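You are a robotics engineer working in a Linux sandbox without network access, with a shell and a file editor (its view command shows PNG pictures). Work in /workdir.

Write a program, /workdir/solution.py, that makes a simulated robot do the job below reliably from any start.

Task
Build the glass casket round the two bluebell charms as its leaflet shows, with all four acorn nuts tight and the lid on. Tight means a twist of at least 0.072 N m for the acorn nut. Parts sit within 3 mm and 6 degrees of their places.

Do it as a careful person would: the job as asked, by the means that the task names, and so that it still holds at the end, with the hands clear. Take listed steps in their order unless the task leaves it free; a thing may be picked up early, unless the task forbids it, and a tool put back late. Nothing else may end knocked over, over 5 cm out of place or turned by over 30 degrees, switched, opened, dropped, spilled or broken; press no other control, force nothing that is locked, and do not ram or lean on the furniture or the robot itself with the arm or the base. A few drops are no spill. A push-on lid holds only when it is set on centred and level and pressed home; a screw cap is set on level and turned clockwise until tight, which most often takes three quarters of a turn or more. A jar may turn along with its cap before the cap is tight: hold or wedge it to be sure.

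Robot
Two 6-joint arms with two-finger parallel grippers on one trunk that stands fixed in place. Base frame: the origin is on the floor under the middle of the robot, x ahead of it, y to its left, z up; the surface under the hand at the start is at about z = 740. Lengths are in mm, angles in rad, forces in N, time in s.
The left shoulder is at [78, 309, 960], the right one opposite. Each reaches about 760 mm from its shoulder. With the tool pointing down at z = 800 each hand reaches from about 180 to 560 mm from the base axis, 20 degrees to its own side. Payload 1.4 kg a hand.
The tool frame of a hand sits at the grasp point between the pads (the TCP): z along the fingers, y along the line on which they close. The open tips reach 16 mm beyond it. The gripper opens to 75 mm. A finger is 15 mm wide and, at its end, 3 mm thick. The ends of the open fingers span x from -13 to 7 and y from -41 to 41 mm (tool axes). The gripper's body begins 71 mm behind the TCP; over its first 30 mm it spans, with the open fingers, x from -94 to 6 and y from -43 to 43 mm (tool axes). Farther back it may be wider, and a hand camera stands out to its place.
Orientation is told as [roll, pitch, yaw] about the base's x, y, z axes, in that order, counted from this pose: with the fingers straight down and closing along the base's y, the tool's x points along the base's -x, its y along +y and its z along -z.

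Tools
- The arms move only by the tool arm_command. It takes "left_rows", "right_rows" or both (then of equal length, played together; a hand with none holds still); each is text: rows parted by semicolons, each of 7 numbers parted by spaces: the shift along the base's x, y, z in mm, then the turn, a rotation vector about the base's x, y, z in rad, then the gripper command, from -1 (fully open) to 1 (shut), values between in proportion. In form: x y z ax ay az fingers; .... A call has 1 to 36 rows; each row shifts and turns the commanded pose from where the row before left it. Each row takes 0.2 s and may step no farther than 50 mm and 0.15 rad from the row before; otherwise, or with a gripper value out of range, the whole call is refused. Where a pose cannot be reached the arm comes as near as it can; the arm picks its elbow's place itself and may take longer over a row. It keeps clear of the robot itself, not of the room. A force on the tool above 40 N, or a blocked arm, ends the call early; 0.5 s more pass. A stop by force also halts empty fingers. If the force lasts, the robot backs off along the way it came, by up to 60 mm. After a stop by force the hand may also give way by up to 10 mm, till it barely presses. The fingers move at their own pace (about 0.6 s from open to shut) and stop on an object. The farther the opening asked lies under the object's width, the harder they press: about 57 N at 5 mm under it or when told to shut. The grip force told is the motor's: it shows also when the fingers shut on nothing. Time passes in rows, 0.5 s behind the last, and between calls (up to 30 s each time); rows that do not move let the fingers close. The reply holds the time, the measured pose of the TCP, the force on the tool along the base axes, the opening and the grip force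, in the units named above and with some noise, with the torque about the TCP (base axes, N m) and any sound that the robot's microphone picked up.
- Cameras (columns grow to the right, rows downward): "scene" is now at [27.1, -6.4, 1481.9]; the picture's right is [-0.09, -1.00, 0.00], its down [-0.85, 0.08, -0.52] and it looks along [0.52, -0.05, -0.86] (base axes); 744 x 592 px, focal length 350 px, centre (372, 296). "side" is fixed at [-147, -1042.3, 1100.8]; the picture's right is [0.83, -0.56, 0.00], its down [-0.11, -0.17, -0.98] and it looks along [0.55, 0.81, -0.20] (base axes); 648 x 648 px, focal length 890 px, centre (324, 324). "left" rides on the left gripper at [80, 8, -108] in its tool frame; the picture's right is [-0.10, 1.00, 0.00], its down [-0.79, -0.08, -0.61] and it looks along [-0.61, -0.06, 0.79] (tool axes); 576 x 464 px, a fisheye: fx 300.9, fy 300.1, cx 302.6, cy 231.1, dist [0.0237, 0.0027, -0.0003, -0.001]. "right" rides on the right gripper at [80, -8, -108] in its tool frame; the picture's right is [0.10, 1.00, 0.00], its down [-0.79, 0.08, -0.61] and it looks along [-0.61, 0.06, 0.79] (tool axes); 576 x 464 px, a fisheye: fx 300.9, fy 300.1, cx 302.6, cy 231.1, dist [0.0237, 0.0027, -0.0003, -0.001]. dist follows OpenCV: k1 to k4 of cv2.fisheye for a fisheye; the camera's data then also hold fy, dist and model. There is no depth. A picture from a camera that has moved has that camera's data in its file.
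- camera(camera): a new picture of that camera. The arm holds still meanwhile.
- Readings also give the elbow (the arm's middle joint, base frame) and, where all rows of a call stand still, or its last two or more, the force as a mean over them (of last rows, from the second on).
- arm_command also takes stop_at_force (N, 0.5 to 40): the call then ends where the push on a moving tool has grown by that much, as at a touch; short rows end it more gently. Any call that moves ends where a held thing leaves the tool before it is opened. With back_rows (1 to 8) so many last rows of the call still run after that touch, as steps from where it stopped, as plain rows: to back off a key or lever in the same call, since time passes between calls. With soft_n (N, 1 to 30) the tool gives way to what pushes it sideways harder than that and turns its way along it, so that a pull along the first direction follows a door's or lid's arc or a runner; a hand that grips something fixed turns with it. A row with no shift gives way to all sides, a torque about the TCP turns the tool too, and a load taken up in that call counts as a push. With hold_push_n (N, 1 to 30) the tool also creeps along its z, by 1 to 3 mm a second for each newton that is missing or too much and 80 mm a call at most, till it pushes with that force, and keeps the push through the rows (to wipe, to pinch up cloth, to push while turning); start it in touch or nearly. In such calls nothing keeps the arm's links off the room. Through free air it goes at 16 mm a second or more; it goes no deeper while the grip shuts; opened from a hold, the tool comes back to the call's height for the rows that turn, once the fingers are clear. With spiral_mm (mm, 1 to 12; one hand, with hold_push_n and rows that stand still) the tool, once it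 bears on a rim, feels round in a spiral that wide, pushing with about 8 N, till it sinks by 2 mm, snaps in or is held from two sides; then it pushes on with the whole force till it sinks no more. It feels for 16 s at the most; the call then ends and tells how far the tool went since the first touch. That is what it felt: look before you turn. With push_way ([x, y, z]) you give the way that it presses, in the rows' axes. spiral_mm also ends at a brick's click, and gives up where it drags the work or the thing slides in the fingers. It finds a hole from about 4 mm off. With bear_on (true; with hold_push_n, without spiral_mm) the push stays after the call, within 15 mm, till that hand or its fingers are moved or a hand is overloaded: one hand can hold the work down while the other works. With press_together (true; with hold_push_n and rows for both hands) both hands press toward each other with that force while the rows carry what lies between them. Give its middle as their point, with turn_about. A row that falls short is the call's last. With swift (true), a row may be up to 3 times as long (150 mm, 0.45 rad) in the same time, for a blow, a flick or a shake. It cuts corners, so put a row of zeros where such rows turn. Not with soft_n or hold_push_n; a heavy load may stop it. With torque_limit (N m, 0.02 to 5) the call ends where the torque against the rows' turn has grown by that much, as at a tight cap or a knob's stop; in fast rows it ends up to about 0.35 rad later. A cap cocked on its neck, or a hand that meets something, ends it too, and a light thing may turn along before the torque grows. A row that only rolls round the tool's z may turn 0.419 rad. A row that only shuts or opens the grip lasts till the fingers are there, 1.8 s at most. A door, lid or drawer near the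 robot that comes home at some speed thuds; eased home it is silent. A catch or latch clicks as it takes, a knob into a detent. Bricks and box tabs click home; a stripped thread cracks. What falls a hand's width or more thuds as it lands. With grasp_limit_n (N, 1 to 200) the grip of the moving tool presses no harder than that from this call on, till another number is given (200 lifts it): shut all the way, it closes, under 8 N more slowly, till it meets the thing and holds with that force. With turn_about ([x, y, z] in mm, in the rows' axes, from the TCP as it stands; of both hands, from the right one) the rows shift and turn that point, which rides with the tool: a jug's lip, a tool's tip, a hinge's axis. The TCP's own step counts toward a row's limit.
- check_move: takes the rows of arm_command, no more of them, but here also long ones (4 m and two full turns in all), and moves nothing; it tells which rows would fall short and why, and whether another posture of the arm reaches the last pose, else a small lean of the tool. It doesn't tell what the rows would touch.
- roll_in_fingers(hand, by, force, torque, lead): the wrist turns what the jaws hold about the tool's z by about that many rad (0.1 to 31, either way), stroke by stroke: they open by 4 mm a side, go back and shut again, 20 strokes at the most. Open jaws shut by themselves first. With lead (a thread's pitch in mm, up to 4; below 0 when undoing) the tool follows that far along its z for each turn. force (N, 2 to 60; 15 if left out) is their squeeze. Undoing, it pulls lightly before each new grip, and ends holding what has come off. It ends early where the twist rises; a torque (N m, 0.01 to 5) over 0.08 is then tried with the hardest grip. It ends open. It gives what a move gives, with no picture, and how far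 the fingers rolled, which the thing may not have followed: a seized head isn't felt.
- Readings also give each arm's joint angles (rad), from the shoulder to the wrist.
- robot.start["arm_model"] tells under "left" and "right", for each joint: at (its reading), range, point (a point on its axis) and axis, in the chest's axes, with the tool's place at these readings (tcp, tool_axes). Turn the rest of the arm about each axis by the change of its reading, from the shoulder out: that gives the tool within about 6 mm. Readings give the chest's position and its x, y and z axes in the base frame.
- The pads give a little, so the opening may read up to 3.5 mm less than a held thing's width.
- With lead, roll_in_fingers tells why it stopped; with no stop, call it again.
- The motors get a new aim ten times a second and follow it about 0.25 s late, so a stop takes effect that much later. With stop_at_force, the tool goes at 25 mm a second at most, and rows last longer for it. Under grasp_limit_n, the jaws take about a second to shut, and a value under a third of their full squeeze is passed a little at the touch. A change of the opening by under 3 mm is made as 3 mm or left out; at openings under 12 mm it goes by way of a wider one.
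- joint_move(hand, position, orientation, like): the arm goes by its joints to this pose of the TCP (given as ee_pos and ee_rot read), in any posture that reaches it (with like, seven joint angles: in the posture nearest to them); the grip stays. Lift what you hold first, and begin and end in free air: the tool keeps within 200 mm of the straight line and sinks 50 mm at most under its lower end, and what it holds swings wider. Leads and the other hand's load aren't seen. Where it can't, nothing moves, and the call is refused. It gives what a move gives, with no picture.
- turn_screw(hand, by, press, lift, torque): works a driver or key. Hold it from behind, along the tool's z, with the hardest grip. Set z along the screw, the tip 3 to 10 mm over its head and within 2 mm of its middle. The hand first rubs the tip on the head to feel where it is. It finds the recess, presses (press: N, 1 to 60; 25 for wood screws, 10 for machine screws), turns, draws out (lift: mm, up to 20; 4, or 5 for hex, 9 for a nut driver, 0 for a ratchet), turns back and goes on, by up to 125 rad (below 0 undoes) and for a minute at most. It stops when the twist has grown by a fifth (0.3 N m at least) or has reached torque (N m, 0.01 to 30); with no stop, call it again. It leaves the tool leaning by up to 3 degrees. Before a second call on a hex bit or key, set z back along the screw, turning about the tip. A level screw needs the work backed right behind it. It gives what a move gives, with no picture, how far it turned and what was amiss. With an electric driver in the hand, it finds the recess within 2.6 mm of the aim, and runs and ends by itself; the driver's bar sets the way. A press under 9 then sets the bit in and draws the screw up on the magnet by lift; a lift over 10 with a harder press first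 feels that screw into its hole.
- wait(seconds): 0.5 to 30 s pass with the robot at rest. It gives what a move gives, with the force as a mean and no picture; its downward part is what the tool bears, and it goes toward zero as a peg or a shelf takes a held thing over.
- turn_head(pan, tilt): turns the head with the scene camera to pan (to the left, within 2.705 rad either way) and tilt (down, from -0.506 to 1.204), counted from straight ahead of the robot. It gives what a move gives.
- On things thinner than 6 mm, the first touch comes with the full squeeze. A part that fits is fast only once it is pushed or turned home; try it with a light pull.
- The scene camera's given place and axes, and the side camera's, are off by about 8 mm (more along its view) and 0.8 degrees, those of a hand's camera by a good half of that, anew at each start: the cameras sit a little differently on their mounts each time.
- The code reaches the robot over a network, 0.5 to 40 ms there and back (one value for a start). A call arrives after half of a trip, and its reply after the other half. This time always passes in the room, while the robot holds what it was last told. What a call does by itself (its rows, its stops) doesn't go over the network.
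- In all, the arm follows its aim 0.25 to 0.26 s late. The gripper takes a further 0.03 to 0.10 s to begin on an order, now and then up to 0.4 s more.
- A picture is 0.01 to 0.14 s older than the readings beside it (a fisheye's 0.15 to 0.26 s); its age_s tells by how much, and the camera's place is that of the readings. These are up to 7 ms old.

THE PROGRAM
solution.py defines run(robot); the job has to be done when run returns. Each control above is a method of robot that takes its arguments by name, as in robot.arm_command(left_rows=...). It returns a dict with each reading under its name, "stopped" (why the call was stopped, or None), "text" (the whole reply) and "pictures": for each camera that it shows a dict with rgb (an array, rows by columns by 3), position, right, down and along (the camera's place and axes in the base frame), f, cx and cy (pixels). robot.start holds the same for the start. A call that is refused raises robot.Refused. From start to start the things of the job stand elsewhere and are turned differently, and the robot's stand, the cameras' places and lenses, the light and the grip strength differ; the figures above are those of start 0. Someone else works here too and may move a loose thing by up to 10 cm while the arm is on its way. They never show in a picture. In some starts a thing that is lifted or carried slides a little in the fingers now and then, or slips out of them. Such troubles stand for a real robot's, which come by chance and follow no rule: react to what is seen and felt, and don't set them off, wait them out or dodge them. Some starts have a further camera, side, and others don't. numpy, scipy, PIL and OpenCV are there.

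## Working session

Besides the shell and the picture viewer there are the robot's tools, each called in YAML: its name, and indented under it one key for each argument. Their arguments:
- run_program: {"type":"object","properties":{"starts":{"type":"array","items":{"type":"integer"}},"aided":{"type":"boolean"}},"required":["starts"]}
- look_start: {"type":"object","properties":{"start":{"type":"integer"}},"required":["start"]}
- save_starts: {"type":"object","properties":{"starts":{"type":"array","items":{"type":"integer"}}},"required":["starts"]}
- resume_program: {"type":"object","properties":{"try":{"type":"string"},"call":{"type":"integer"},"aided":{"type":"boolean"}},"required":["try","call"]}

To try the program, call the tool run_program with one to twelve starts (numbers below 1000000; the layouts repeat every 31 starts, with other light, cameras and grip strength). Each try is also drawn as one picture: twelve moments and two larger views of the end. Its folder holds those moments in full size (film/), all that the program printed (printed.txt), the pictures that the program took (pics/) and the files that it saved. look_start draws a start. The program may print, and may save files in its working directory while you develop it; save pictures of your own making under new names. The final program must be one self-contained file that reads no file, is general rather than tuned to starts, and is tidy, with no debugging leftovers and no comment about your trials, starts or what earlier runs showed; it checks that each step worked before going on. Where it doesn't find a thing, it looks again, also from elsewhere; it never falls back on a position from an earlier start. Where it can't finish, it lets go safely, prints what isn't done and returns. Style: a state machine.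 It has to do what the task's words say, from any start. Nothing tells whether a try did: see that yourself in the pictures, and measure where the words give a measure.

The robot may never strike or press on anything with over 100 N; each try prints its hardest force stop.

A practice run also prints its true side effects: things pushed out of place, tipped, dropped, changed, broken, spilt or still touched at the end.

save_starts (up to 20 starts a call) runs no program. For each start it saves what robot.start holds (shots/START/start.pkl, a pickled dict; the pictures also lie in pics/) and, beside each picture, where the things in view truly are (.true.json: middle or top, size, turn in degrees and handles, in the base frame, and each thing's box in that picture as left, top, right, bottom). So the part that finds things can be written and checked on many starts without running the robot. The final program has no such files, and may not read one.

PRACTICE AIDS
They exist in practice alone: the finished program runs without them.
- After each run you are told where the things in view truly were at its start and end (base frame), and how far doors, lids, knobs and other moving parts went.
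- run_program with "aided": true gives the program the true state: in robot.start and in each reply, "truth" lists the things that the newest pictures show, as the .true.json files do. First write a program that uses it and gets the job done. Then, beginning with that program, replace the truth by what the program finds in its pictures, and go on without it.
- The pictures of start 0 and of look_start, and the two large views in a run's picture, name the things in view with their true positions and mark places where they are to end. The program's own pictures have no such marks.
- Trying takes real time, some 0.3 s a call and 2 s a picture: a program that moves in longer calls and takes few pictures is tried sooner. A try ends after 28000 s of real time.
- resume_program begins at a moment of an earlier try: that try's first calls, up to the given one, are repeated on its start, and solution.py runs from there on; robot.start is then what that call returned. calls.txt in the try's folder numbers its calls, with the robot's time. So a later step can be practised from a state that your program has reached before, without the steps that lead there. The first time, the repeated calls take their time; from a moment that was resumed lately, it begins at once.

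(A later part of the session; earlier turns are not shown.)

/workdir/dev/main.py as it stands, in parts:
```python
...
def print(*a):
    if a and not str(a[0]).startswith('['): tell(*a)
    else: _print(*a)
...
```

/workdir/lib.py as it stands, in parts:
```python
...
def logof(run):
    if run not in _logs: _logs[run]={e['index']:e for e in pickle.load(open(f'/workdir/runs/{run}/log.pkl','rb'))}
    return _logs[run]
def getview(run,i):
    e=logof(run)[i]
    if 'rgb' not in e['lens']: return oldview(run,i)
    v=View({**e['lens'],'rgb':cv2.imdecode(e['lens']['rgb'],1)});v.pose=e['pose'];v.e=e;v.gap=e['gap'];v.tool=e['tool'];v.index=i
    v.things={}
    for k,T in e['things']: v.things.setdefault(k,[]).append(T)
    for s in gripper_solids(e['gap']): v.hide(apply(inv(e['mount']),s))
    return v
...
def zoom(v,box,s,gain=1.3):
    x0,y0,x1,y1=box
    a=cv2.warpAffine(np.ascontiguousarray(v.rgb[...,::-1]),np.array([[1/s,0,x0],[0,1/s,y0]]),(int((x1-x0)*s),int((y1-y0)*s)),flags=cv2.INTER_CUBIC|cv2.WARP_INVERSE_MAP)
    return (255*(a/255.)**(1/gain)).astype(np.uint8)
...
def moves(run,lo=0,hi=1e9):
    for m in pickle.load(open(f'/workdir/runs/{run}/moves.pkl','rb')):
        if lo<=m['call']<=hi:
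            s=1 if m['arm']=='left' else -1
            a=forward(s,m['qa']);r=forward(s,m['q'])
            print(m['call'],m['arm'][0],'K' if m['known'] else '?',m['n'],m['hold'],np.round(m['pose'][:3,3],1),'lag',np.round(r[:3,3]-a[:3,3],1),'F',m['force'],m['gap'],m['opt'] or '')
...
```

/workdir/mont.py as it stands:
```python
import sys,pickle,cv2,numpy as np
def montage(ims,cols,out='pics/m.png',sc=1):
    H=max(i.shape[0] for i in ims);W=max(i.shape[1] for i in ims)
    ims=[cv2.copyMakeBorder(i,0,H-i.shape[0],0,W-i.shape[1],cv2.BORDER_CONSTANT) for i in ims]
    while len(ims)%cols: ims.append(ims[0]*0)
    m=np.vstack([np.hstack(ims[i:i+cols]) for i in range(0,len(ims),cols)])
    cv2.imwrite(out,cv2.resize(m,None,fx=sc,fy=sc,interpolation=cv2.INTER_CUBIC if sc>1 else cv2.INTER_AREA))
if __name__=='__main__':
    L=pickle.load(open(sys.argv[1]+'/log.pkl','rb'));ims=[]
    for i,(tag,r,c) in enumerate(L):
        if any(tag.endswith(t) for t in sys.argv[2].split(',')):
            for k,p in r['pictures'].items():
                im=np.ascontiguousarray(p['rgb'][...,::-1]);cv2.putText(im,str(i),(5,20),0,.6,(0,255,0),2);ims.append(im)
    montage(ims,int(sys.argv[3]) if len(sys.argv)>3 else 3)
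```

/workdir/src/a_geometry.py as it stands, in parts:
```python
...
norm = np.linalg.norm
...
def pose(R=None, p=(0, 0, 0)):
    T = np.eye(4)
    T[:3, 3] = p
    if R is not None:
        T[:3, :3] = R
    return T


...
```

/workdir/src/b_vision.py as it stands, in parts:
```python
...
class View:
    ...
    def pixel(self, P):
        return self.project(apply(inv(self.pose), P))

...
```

View /workdir/pics/m.png

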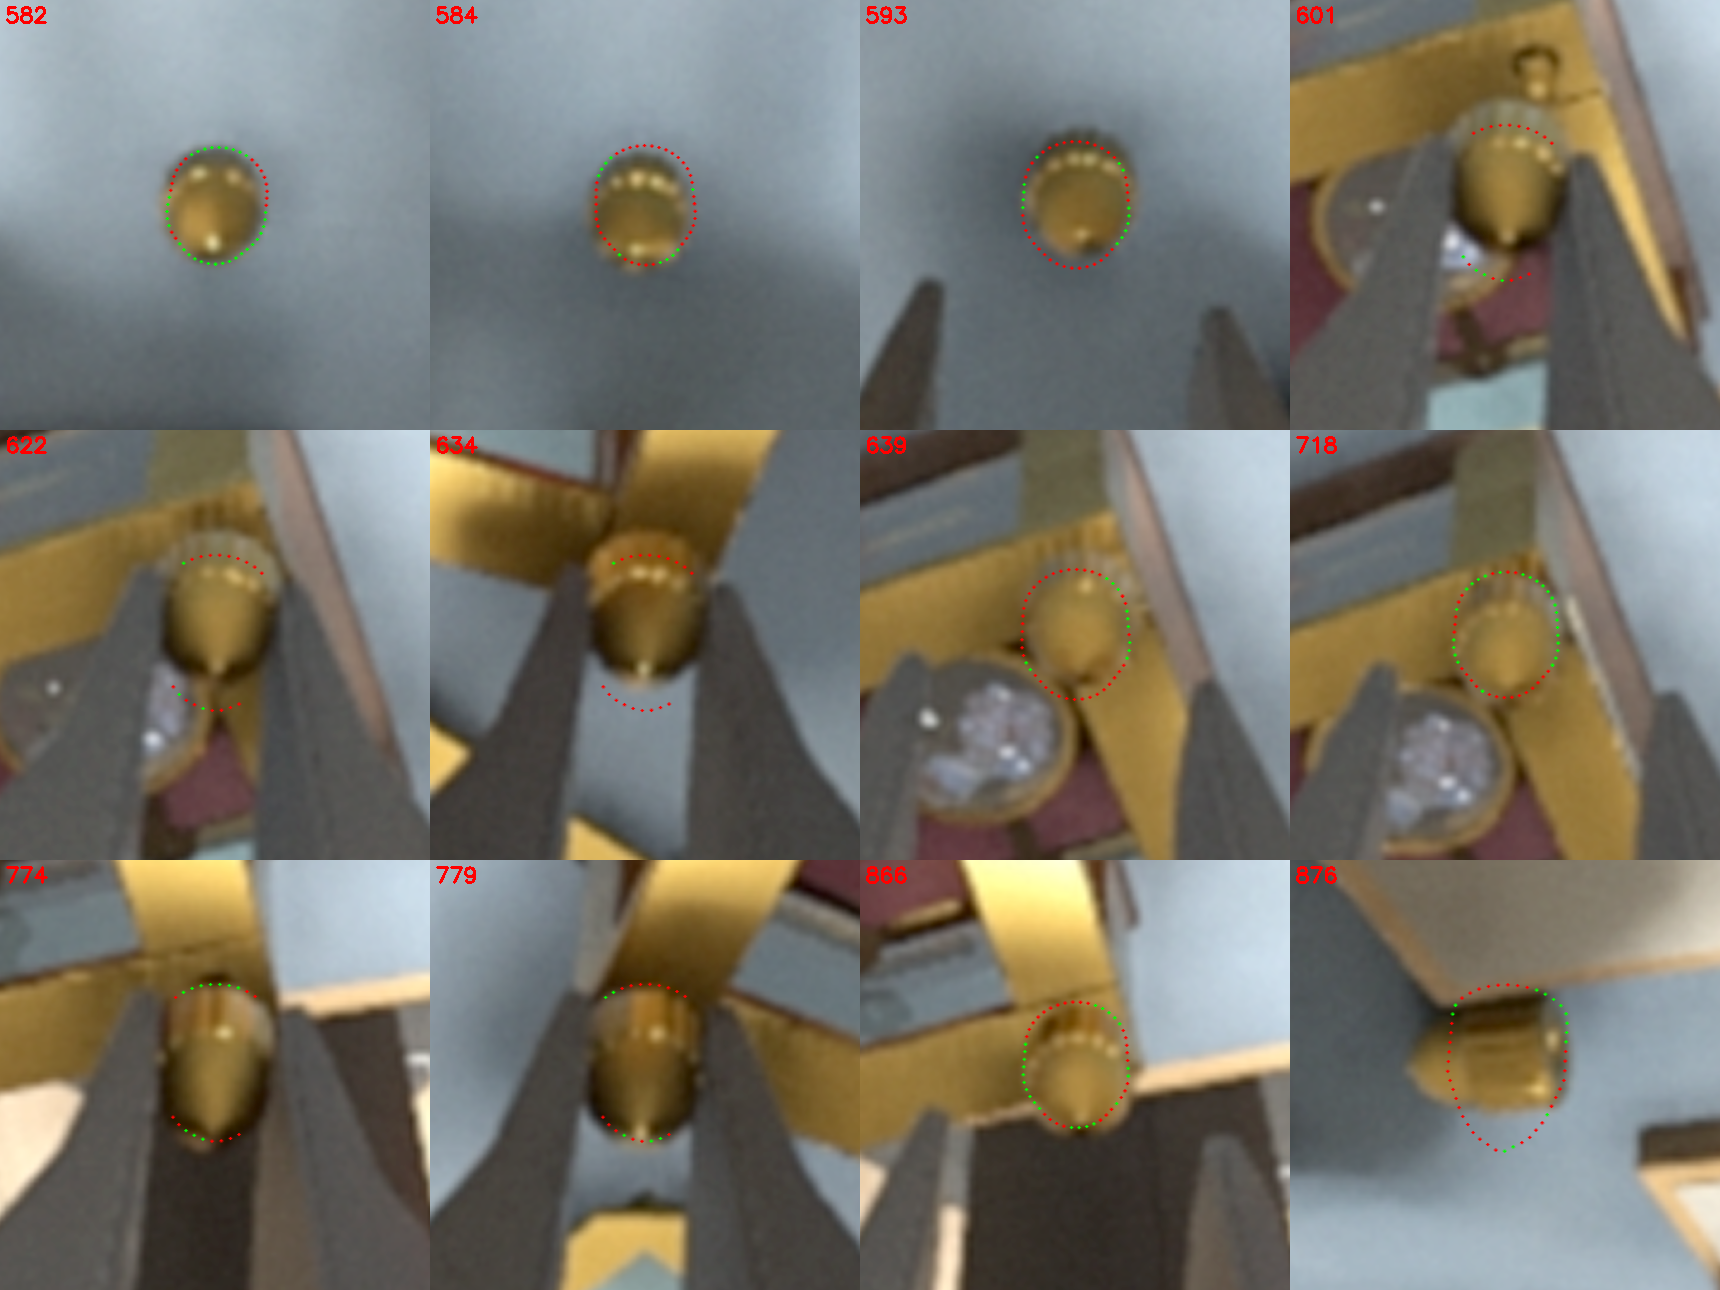

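```bash
cd /workdir; python3 - <<'E'
from lib import *
r='031_start0'
moves(r,592,604);print();moves(r,749,759);print()
for i,e in logof(r).items():
    if i in (593,601,605,615,622,634,750,758,767,774,779):
        n=[t['centre'] for t in e['truth'] if 'nut' in t['name']];n=min(n,key=lambda c:norm(c-e['tool'][:3,3]))
        b=[t for t in e['truth'] if 'base' in t['name']][0];B=[T for k,T in e['things'] if k=='base'][0]
        print(i,e['tool'][:3,3],n,'nut-tcp',n-e['tool'][:3,3],'base off',b['centre']-B[:3,3]-(0,0,33.5),e['hold'][:3,3] if e['hold'] is not None else '')
E
```

```text
592 r K 9 2 [ 346.4 -216.2  789.5] lag [ 1.  -0.1  2.9] F [-1.2 -0.2  0.3] 25.8 
594 r K 6 1 [ 344.9 -213.7  761.9] lag [1.3 1.3 3.3] F [-2.5 -0.6  0.9] 25.8 
595 r K 1 1 [ 345.7 -213.8  758.6] lag [2.4 2.  3.3] F [-0.8  0.1 -0.6] 25.8 
596 r K 1 0 [ 345.1 -213.8  759.3] lag [1.6 2.2 0.7] F [-0.7  0.2 -0.1] 25.8 
597 r K 0 2 [ 344.8 -214.   759.3] lag [1.2 2.4 0.6] F [-1.7 -0.3 -0.6] 11.4 {'grasp_limit_n': 30}
598 r K 7 1 [ 344.9 -214.6  794.5] lag [1.6 0.7 0.2] F [ 3.8  1.1 -1.4] 11.4 
600 r K 43 2 [410.5 -42.9 849. ] lag [1.7 1.2 5.5] F [ 0.9 -1.   0.9] 11.4 
602 r K 7 1 [407.7 -45.3 829.6] lag [1.4 1.  4.8] F [-0.7  0.   2.2] 11.4 
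603 r K 1 1 [407.8 -45.4 829.5] lag [1.3 0.6 4.7] F [-1.1 -0.8  2.1] 11.4 
604 r K 0 1 [407.8 -45.4 829.5] lag [1.3 0.6 4.7] F [-1.1 -1.3  1. ] 11.4 

749 r K 9 2 [ 343.9 -213.   787.8] lag [0.9 0.3 1.2] F [-0.1 -0.9  0. ] 26.4 
751 r K 6 1 [ 343.9 -213.2  762.7] lag [ 1.6 -0.3  2.4] F [0.5 0.3 0.4] 26.4 
752 r K 1 1 [ 342.1 -213.3  758.4] lag [-0.3 -0.4  2.1] F [ 0.1 -0.2 -1. ] 26.4 
753 r K 1 0 [ 341.9 -213.2  758.6] lag [-0.4 -0.5  0.2] F [-0.2 -0.2  0.1] 26.4 
754 r K 0 2 [ 343.1 -213.   758.1] lag [ 0.7 -0.  -0.3] F [ 1.9  0.4 -0.4] 11.7 {'grasp_limit_n': 30}
755 r K 7 1 [ 342.9 -213.2  791.6] lag [ 0.5 -0.5 -1.5] F [ 4.1  0.  -1.5] 11.7 
757 r K 45 2 [340.4 -49.1 844.1] lag [0.3 0.1 2. ] F [-1.1 -1.   0.3] 11.7 
759 r K 6 1 [340.1 -47.4 830. ] lag [0.3 1.  2.4] F [ 0.2 -0.5  1.1] 11.7 

593 [ 346.36 -216.21  789.49] [345.0, -207.0, 749.0] nut-tcp [ -1.36   9.21 -40.49] base off [-2.53  5.58 -0.93] [ 5.25 -0.14 17.33]
601 [410.49 -42.94 849.  ] [412.0, -35.0, 835.0] nut-tcp [  1.51   7.94 -14.  ] base off [-2.53  5.58 -0.93] [ 1.24  0.04 19.26]
605 [407.84 -45.36 829.48] [408.0, -38.0, 815.0] nut-tcp [  0.16   7.36 -14.48] base off [-1.39  7.5  -0.58] [ 1.24  0.04 19.26]
615 [408.17 -45.28 829.23] [408.0, -38.0, 815.0] nut-tcp [ -0.17   7.28 -14.23] base off [-2.23  7.52 -0.67] [ 1.24  0.04 19.26]
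622 [409.11 -45.49 829.25] [409.0, -38.0, 815.0] nut-tcp [ -0.11   7.49 -14.25] base off [-2.55  7.6  -0.59] [ 1.24  0.04 19.26]
634 [411.76 -46.19 827.12] [411.0, -37.0, 815.0] nut-tcp [ -0.76   9.19 -12.12] base off [-2.4   8.12 -0.46] [ 1.24  0.04 19.26]
750 [ 343.85 -212.97  787.8 ] [345.0, -204.0, 749.0] nut-tcp [  1.15   8.97 -38.8 ] base off [-3.11  7.56 -0.61] [-4.25 -0.04 18.14]
758 [340.4  -49.13 844.11] [338.0, -42.0, 833.0] nut-tcp [ -2.4    7.13 -11.11] base off [-3.11  7.56 -0.61] [ 0.72  0.06 18.1 ]
767 [340.15 -48.1  829.22] [339.0, -41.0, 818.0] nut-tcp [ -1.15   7.1  -11.22] base off [-2.38  6.79 -1.11] [-0.16  0.07 18.09]
774 [339.54 -48.03 829.28] [339.0, -42.0, 818.0] nut-tcp [ -0.54   6.03 -11.28] base off [-2.69  6.86 -1.28] [ 1.07  0.21 18.09]
779 [339.16 -47.6  823.91] [339.0, -41.0, 815.0] nut-tcp [-0.16  6.6  -8.91] base off [-2.35  7.64 -1.18] [ 1.12  0.24 18.08]
```

```bash
cd /workdir; grep "study r nut" runs/031_start0/detail.txt | head -14; python3 - <<'E'
from lib import *
r='031_start0';ims=[]
for i,e in logof(r).items():
    if 40<i<90:
        v=getview(r,i);p=np.array((636,-272,746.))
        if norm(p-v.pose[:3,3])<260:
            u=v.pixel(p)
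            if not (40<u[0]<540 and 40<u[1]<420): continue
            a=zoom(v,np.array((*(u-45),*(u+45))),4.5);cv2.putText(a,str(i),(5,22),0,.7,(0,0,255),2);ims.append(a)
montage(ims[:12],4)
E
sed -n 60,100p src/b_vision.py; sed -n 195,305p src/b_vision.py
```

```text
[52]    study r nut 1.22 (624.4 -321.0 746.5 yaw 176.7 slant 90.0) [ 620. -321.]
[54]    study r nut 1.07 (619.2 -321.5 754.4 yaw -179.9 slant 90.0) [ 617. -321.]
[56]    study r nut 0.03 (509.0 -341.7 746.5 yaw -179.7 slant 90.0) [ 508. -344.]
[58]    study r nut 1.11 (689.4 -253.8 746.4 yaw -152.3 slant 90.0) [ 684. -258.]
[61]    study r nut 0.99 (687.4 -253.2 746.4 yaw -159.0 slant 90.0) [ 683. -257.]
[67]    study r nut 1.06 (628.5 -271.3 746.4 yaw -11.9 slant 90.0) [ 632. -272.]
[69]    study r nut 0.96 (634.0 -272.2 740.0 yaw 0.0 slant 0.0) [ 635. -273.]
[71]    study r nut -0.23 (565.8 -285.8 746.5 yaw 177.5 slant 90.0) [ 557. -286.]
[73]    study r nut -0.2 (565.6 -285.1 746.5 yaw 176.8 slant 90.0) [ 557. -286.]
[75]    study r nut -0.17 (508.1 -283.9 746.5 yaw 160.3 slant 90.0) [ 499. -283.]
[79]    study r nut 0.97 (448.5 -313.4 748.0 yaw 0.0 slant 0.0) [ 450. -313.]
[81]    study r nut 1.0 (447.2 -319.4 754.4 yaw 82.1 slant 90.0) [ 448. -313.]
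[582]    study r nut 0.78 (343.1 -215.4 740.0 yaw 0.0 slant 0.0) [ 342. -216.]
[584]    study r nut 0.79 (344.0 -216.0 740.0 yaw 0.0 slant 0.0) [ 342. -214.]
        return inside & (self.hidden[at[..., 1], at[..., 0]] == 0)

    def hide(self, P, margin=3):
        """Marks the outline of a convex body (corners in the camera's frame) as not to be used."""
        corners = P[cv2.convexHull(self.project(P).astype(np.float32), returnPoints=False).ravel()]
        steps = np.linspace(0, 1, 6)[:-1, None]
        edge = corners[:, None] * (1 - steps) + np.roll(corners, -1, 0)[:, None] * steps
        outline = np.round(self.project(edge.reshape(-1, 3))).astype(np.int32)
        cv2.fillPoly(self.hidden, [outline], 1)
        cv2.polylines(self.hidden, [outline], True, 1, 2 * margin + 1)

    def brass(self):
        """The same view, showing only how yellow each pixel is."""
        return self.showing(200 * (self.image[..., 1] - self.image[..., 2]) / (self.image.sum(2) + 6))

    def showing(self, grey):
        view = copy.copy(self)
        view.image, view.maps = np.repeat(grey[..., None], 3, 2), None
        return view

    def lit(self, place, radius=35.0):
        """The same view, brightened so that the surroundings of that place are of middling brightness."""
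        a = np.arange(60) * 2.4
        uv = self.pixel(place + radius * np.sqrt(a / a[-1])[:, None] * np.c_[np.cos(a), np.sin(a), 0 * a])
        uv, view = uv[self.shows(uv)], copy.copy(self)
        if len(uv):
            gain = np.clip(130 / (np.median(self.sample(uv[None]).mean(2)) + 1), 1, 4)
            view.image, view.maps = self.image * np.float32(gain), None
        return view

    def without(self, *bodies, margin=3):
        """The same view with the outlines of convex bodies (corners in the base frame) left out."""
        view = copy.copy(self)
        view.hidden, view.maps = self.hidden.copy(), None
        for body in bodies:
            view.hide(apply(inv(self.pose), body), margin)
        return view


# ---------------------------------------------------------------- edge models

        return np.vstack([outline, points]), np.vstack([tangents / norm(tangents, axis=1)[:, None], inner])


def edge_pixels(view, shape, T):
    """Usable edge points of a shape at pose T, with their pixels, tangents and normals."""
    points, tangents = shape.edges(apply(inv(T), view.pose[:3, 3]))
    seen = inv(view.pose) @ T
    uv = view.project(apply(seen, points))
    along = view.project(apply(seen, points + 0.2 * tangents)) - uv
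    length = norm(along, axis=1)
    keep = view.shows(uv) & (length * norm(seen[:3, 3]) > 12)
    along = along[keep] / length[keep, None]
    return points[keep], uv[keep], along, np.c_[-along[:, 1], along[:, 0]]


def nearest_edges(view, uv, along, normal, span, sigma):
    """Offset along the normal, and weight, of the likeliest colour step near each pixel."""
    offsets = np.arange(-span - 1.5, span + 1.51, 0.5)
    grid = uv[:, None] + offsets[None, :, None] * normal[:, None]
    profile = sum(view.sample(grid + s * along[:, None]) for s in (-1, 0, 1)) / 3
    step = norm(profile[:, 2:] - profile[:, :-2], axis=2)
    mid, offsets = step[:, 1:-1], offsets[2:-2]
    peak = (mid >= step[:, :-2]) & (mid > step[:, 2:])
    merit = peak * mid / (mid + 15) * np.exp(-0.5 * (offsets / sigma) ** 2)
    i, j = np.arange(len(uv)), merit.argmax(1)
    a, b, c = step[i, j], step[i, j + 1], step[i, j + 2]
    found = (merit[i, j] > 0) & (b > 4)
    return found * (offsets[j] + 0.25 * (a - c) / np.minimum(a - 2 * b + c, -1e-6)), found * b / (b + 15)


class Fit:
    """A shape's pose, how well it fits, on how many points, and how sure it is."""

    def __init__(self, T, score=0.0, count=0, information=None):
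        self.pose, self.score, self.count, self.information = T, score, count, information


def best(fits):
    return max(fits, key=lambda fit: fit.score, default=Fit(None))


FREE = (20, 20, 20, 0.15, 0.15, 0.15)


def refine(views, shape, T, spread=FREE, span=8, prior=None, axes=np.eye(3)):
    """Moves a shape from T until its edges lie on those of the pictures, held to `prior` within `spread`."""
    prior, axes = T if prior is None else prior, np.kron(np.eye(2), axes)
    stiffness = axes @ np.diag(1 / np.square(spread)) @ axes.T
    steps = np.diag([0.01] * 3 + [1e-4] * 3)
    for reach, sigma in ((8, 6), (6, 4), (4, 3), (3, 2), (2, 1.5), (2, 1), (2, 1)):
        if reach > span:
            continue
        matches = []
        for view in views:
            points, uv, along, normal = edge_pixels(view, shape, T)
            if len(points) >= 12:
                offset, strength = nearest_edges(view, uv, along, normal, reach, sigma)
                matches.append((view, points, uv + offset[:, None] * normal, normal, strength, offset))
        if not matches:
            return Fit(T)
        strength, offset = (np.concatenate([match[i] for match in matches]) for i in (4, 5))
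        for _ in range(2):
            trials = [T] + [moved(T, step) for step in steps]
            miss = np.hstack([((view.pixel(np.array([apply(A, points) for A in trials])) - target) * normal).sum(2)
                              for view, points, target, normal, _, _ in matches])
            J = (miss[1:] - miss[0]).T / steps.diagonal()
            weight = strength / (1 + (miss[0] / (0.4 * sigma)) ** 2) / (0.5 * sigma) ** 2
            information = J.T @ (J * weight[:, None])
            pull = J.T @ (weight * miss[0]) + stiffness @ between(prior, T)
            T = moved(T, -np.linalg.solve(information + stiffness, pull))
    return Fit(T, (strength * np.exp(-0.5 * (offset / 0.6) ** 2)).mean(), len(offset), information)


def edge_maps(view):
    """Edge strength of the picture for eight directions of the normal."""
    if view.maps is None:
        gx, gy = (cv2.Sobel(view.image, cv2.CV_32F, *d, scale=1 / 8) for d in ((1, 0), (0, 1)))
        xx, xy, yy = (gx * gx).sum(2), (gx * gy).sum(2), (gy * gy).sum(2)
        across = [np.sqrt(abs(xx * np.cos(a) ** 2 + xy * np.sin(2 * a) + yy * np.sin(a) ** 2))
                  for a in np.arange(8) * np.pi / 8]
        clean = [np.maximum(across[i] - across[i - 4], 0) * (view.hidden == 0) for i in range(8)]
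        view.maps = [cv2.GaussianBlur((c / (c + 8)).astype(np.float32), (0, 0), 1.2) for c in clean]
    return view.maps


def slide(view, shape, guesses, span, level=False):
    """Slides each guessed pose over the picture, or on its level, to where it fits best; best ones first."""
    maps, found = [np.pad(m, span) for m in edge_maps(view)], []
    for T in guesses:
        points, uv, _, normal = edge_pixels(view, shape, T)
        if len(uv) < 12:
            continue
        bins = np.round(np.arctan2(normal[:, 1], normal[:, 0]) * 8 / np.pi).astype(int) % 8
        total = sum(maps[b][y:y + 2 * span + 1, x:x + 2 * span + 1]
                    for (x, y), b in zip(np.round(uv).astype(int), bins))
        move = np.array(np.unravel_index(total.argmax(), total.shape))[::-1] - span
        middle = uv.mean(0)
        if level:
            height = apply(T, points)[:, 2].mean()
            change = shift(*(view.on_level(middle + move, height) - view.on_level(middle, height)))
        else:
            change = view.pose @ pose(rot(np.cross(view.ray(middle), view.ray(middle + move)))) @ inv(view.pose)
        found.append((total.max() / (len(uv) + 20), change @ T))
    return [T for _, T in sorted(found, key=lambda f: -f[0])]


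def search(view, shape, T, span, turns=(-0.08, -0.04, 0, 0.04, 0.08), scales=(0.95, 1, 1.05), **options):
    """Fits a shape that lies within `span` pixels of pose T."""
    sight = T[:3, 3] - view.pose[:3, 3]
    guesses = [moved(T, np.r_[sight * (scale - 1), 0, 0, turn]) for turn in turns for scale in scales]
    return best(refine([view], shape, guess, **options) for guess in slide(view, shape, guesses, span)[:3])
```

View /workdir/pics/m.png

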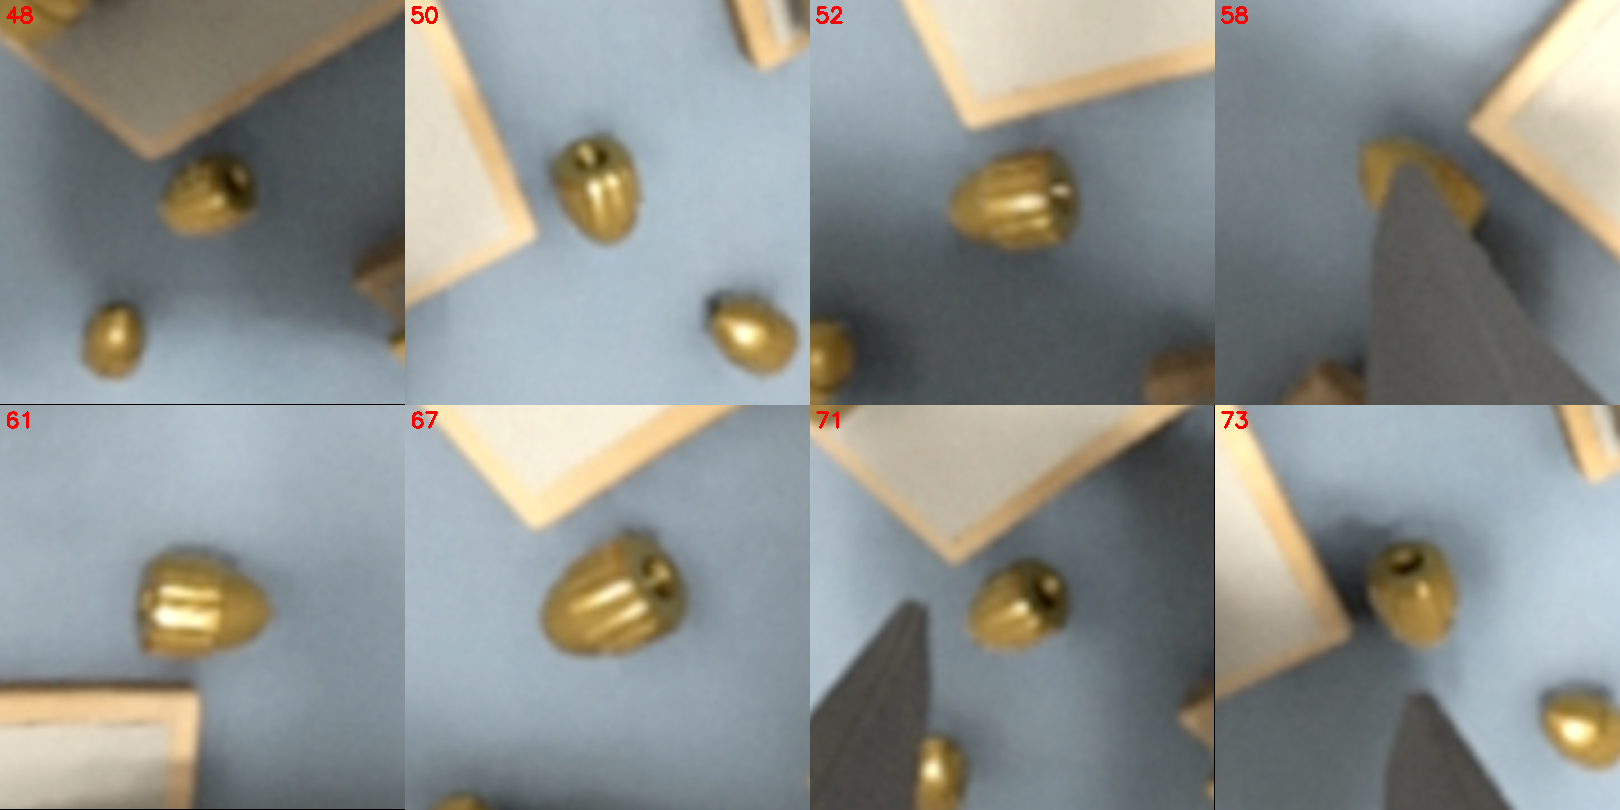

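```bash
cd /workdir; ls; wc -l src/*.py dev/*.py; cat build.py; cat dev/dbg.py dev/main.py
```

```text
an4.py
an5.py
build.py
bund.py
cal1.py
cal2.py
cal3.py
cmp.py
crop.py
dev
dry.py
ed.py
g_base.pkl
g_base.py
g_fing.pkl
g_fing.py
g_rest.py
kin.py
layouts.pkl
layouts.py
lib.py
lst.py
mklay.py
mont.py
pics
runs
shots
show.py
solution.py
src
start0
sv.py
t.py
t2.py
t3.py
t4.py
t5.py
t6.py
zoff.py
   172 src/a_geometry.py
   305 src/b_vision.py
   180 src/c_shapes.py
   278 src/d_arm.py
   246 src/e_scene.py
   176 src/f_chart.py
    63 src/f_sight.py
   103 src/f_small.py
   193 src/g_handling.py
   189 src/g_survey.py
   253 src/h_worker.py
   167 src/i_reach.py
   198 src/j_nuts.py
   255 src/k_builder.py
    79 dev/base0.py
    88 dev/dbg.py
    19 dev/e1.py
    47 dev/e2.py
    37 dev/e3.py
    13 dev/e4.py
    32 dev/e5.py
    17 dev/e6.py
   118 dev/fit0.py
    16 dev/main.py
    44 dev/vis0.py
    33 dev/x1.py
    15 dev/x10.py
    23 dev/x11.py
    27 dev/x12.py
    23 dev/x13.py
     7 dev/x14.py
    24 dev/x2.py
    28 dev/x3.py
    27 dev/x4.py
     8 dev/x5.py
    13 dev/x6.py
    23 dev/x7.py
    20 dev/x8.py
    26 dev/x9.py
  3585 total
import sys,glob,base64,zlib,pickle,pickletools
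src=''.join(open(f).read() for f in sorted(glob.glob('/workdir/src/*.py')))
extra=''
for n in sys.argv[1:]:
    if n.endswith('.pkl'):
        d=open(n,'rb').read();extra+='\nRESUME=%r\n'%base64.b64encode(zlib.compress(d))
        print('call',next(a for op,a,_ in pickletools.genops(d) if op.name.startswith('BININT')))
    elif '=' in n: extra+='\n'+n+'\n'
    else: extra+='\n\n'+open('/workdir/dev/'+n+'.py').read()
open('/workdir/solution.py','w').write(src+extra)
compile(src+extra,'solution.py','exec')
import pickle, time, traceback, io, base64, zlib
np.set_printoptions(precision=2, suppress=True, linewidth=170)
LOG=[]
CALLS=[0]
def say(*a): print('[%d]'%CALLS[0],*[np.round(x,2) if isinstance(x,(float,np.floating)) else x for x in a])
def show(T): return '(%.1f %.1f %.1f yaw %.1f slant %.1f)'%(*T[:3,3],heading(T)/DEG,slant(T)/DEG)
def dif(A,B):
    e=between(A,B);return '(%.2f %.2f %.2f | %.2f %.2f %.2f)'%(*e[:3],*e[3:]/DEG)
class Spy:
    def __init__(s,r): s.r=r; s.start=r.start; s.Refused=r.Refused; s.last_truth=None; s.see(r.start)
    def see(s,rep):
        if rep.get('truth'): s.last_truth=rep['truth']
    def __getattr__(s,n):
        def f(**k):
            CALLS[0]+=1
            rep=getattr(s.r,n)(**k); s.see(rep)
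            if rep.get('stopped'): say('STOP',n,rep['stopped'])
            if 'sound' in rep.get('text','') or 'hear' in rep.get('text',''): say('SOUND',[l for l in rep['text'].split('\n') if 'sound' in l or 'hear' in l])
            return rep
        return f
_look=Arm.look
def look(self,*a,**k):
    v=_look(self,*a,**k); v.index=CALLS[0]
    LOG.append(dict(index=v.index,arm=self.name,q=v.q,slack=v.slack,gap=v.gap,pose=v.pose,tool=self.pose,mount=self.mount,errors=self.errors.copy(),lens={k:x for k,x in v.picture.items()},
        things=[(t.kind,t.pose.copy()) for t in self.scene.things],hold=self.hold,truth=self.rig.robot.last_truth))
    LOG[-1]['lens']['rgb']=cv2.imencode('.png',v.rgb)[1]
    return v
Arm.look=look
def dump(): pickle.dump(LOG,open('log.pkl','wb'))
class _P(pickle.Pickler):
    def persistent_id(s,o):
        if isinstance(o,type) and globals().get(o.__name__) is o: return o.__name__
        if isinstance(o,Spy): return '!robot'
        if isinstance(o,View): return ('!view',{k:v for k,v in o.picture.items() if k!='rgb'},cv2.imencode('.png',o.hidden)[1].tobytes())
def checkpoint(name,obj):
    f=io.BytesIO();_P(f).dump((CALLS[0],obj));open('ck_%s.pkl'%name,'wb').write(f.getvalue());say('CHECKPOINT',name)
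def blank(lens,h):
    h=cv2.imdecode(np.frombuffer(h,np.uint8),0);v=View({**lens,'rgb':np.zeros(h.shape+(3,),np.uint8)});v.hidden=h;return v
def restore(robot,data=None):
    class U(pickle.Unpickler):
        def persistent_load(s,i): return robot if i=='!robot' else None if i=='!none' else blank(*i[1:]) if type(i) is tuple else globals()[i]
    CALLS[0],obj=U(io.BytesIO(data or zlib.decompress(base64.b64decode(RESUME)))).load();return obj
def truth_of(robot,name): return [t for t in robot.last_truth if t['name']==name]
def truth_survey(rig):
    robot=rig.robot;sc=rig.scene
    for a in rig.arms: a.swing([hand_pose((230,470*a.side,970),.7*a.side)]);a.parked=True
    rig.call('turn_head',pan=0,tilt=.95);robot.camera(camera='scene')
    for n,k,z in(('casket base','base',740),('casket rim','rim',757),('casket lid','lid',740),('velvet cushion','cushion',740),('casket rim','rim board',740),('acorn board','nut board',740)):
        for t in truth_of(robot,n): sc.add(k,flat(*t['centre'][:2],z,(t['yaw']+90*(k=='nut board'))*DEG))
    ps=sorted(truth_of(robot,'long pane')+truth_of(robot,'short pane'),key=lambda t:t['centre'][0])
    c=np.mean([t['centre'] for t in ps],0);R=sc.add('rack',flat(*c[:2],740,ps[0]['yaw']*DEG))
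    for k,t in enumerate(ps): R.parts[sc.add(t['name'],R.pose@shift(0,(k-1.5)*48,8))]=shift(0,(k-1.5)*48,8)
    for t in truth_of(robot,'bluebell charm'):
        T=flat(*t['centre'][:2],t['centre'][2]-6,t['yaw']*DEG+np.pi/2);sc.add('charm',T)
    for t in truth_of(robot,'acorn nut'):
        sc.add('nut',shift(*t['centre'])@pose(rz(t['yaw']*DEG)@rx(t['tilt']*DEG))@shift(z=-9))
def guarded(f):
    def run(robot):
        t0=time.time()
        try: f(Spy(robot))
        except Exception: print(traceback.format_exc()[-600:])
        finally: dump();say('real time',time.time()-t0)
    return run
MOVES=[]
_send=Arm.send
def send(self,aims,hold=2,**o):
    q0=self.q;r=_send(self,aims,hold,**o)
    MOVES.append(dict(call=CALLS[0],arm=self.name,known=self.aim_known,q0=q0,q=self.q,qa=inverse(self.side,self.aim)[0],n=len(aims),hold=hold,force=self.force,pose=self.pose,gap=self.gap,opt=o));return r
Arm.send=send
_dump=dump
def dump(): _dump();pickle.dump(MOVES,open('moves.pkl','wb'))
_sight=sight
def sight(rig,view,thing,*a,**k):
    old=thing.pose;an=thing.anchor;r=_sight(rig,view,thing,*a,**k)
    if not QUIET or not r: say('sight',view.arm.name,thing.kind,r,dif(old,thing.pose),an,thing.anchor)
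    return r
QUIET=False
_say=say
DETAIL=[]
def say(*a):
    line='[%d] '%CALLS[0]+' '.join(str(np.round(x,2) if isinstance(x,(float,np.floating)) else x) for x in a)
    DETAIL.append(line)
    if not QUIET: print(line)
def tell(*a): say(*a);QUIET and print(DETAIL[-1])
_dump2=dump
def dump(): _dump2();open('detail.txt','w').write('\n'.join(DETAIL)+'\n')
def sight(rig,view,thing,*a,**k):
    old=thing.pose;an=thing.anchor;r=_sight(rig,view,thing,*a,**k);say('sight',view.arm.name,thing.kind,r,dif(old,thing.pose),an,thing.anchor);return r
STOP_AT=globals().get('STOP_AT');START_AT=globals().get('START_AT')
_print=print
def print(*a):
    if a and not str(a[0]).startswith('['): tell(*a)
    else: _print(*a)
@guarded
def run(robot):
    if 'RESUME' in globals(): w,state=restore(robot);state=START_AT or state;w.setbacks=0
    else: w,state=Builder(robot),'survey';pickle.dump(robot.last_truth,open('truth0.pkl','wb'))
    t0=time.time()
    while state is not None and state!=STOP_AT:
        say('STATE',state,round(time.time()-t0),getattr(w,'reply',{}).get('time'))
        state=w.step(state)
        checkpoint('%04d_%s'%(CALLS[0],state),(w,state))
        if w.setbacks>MAXSET: break
    tell('END',state,'setbacks',w.setbacks,'tight',len(w.tight),'seated',len(w.seated))
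```

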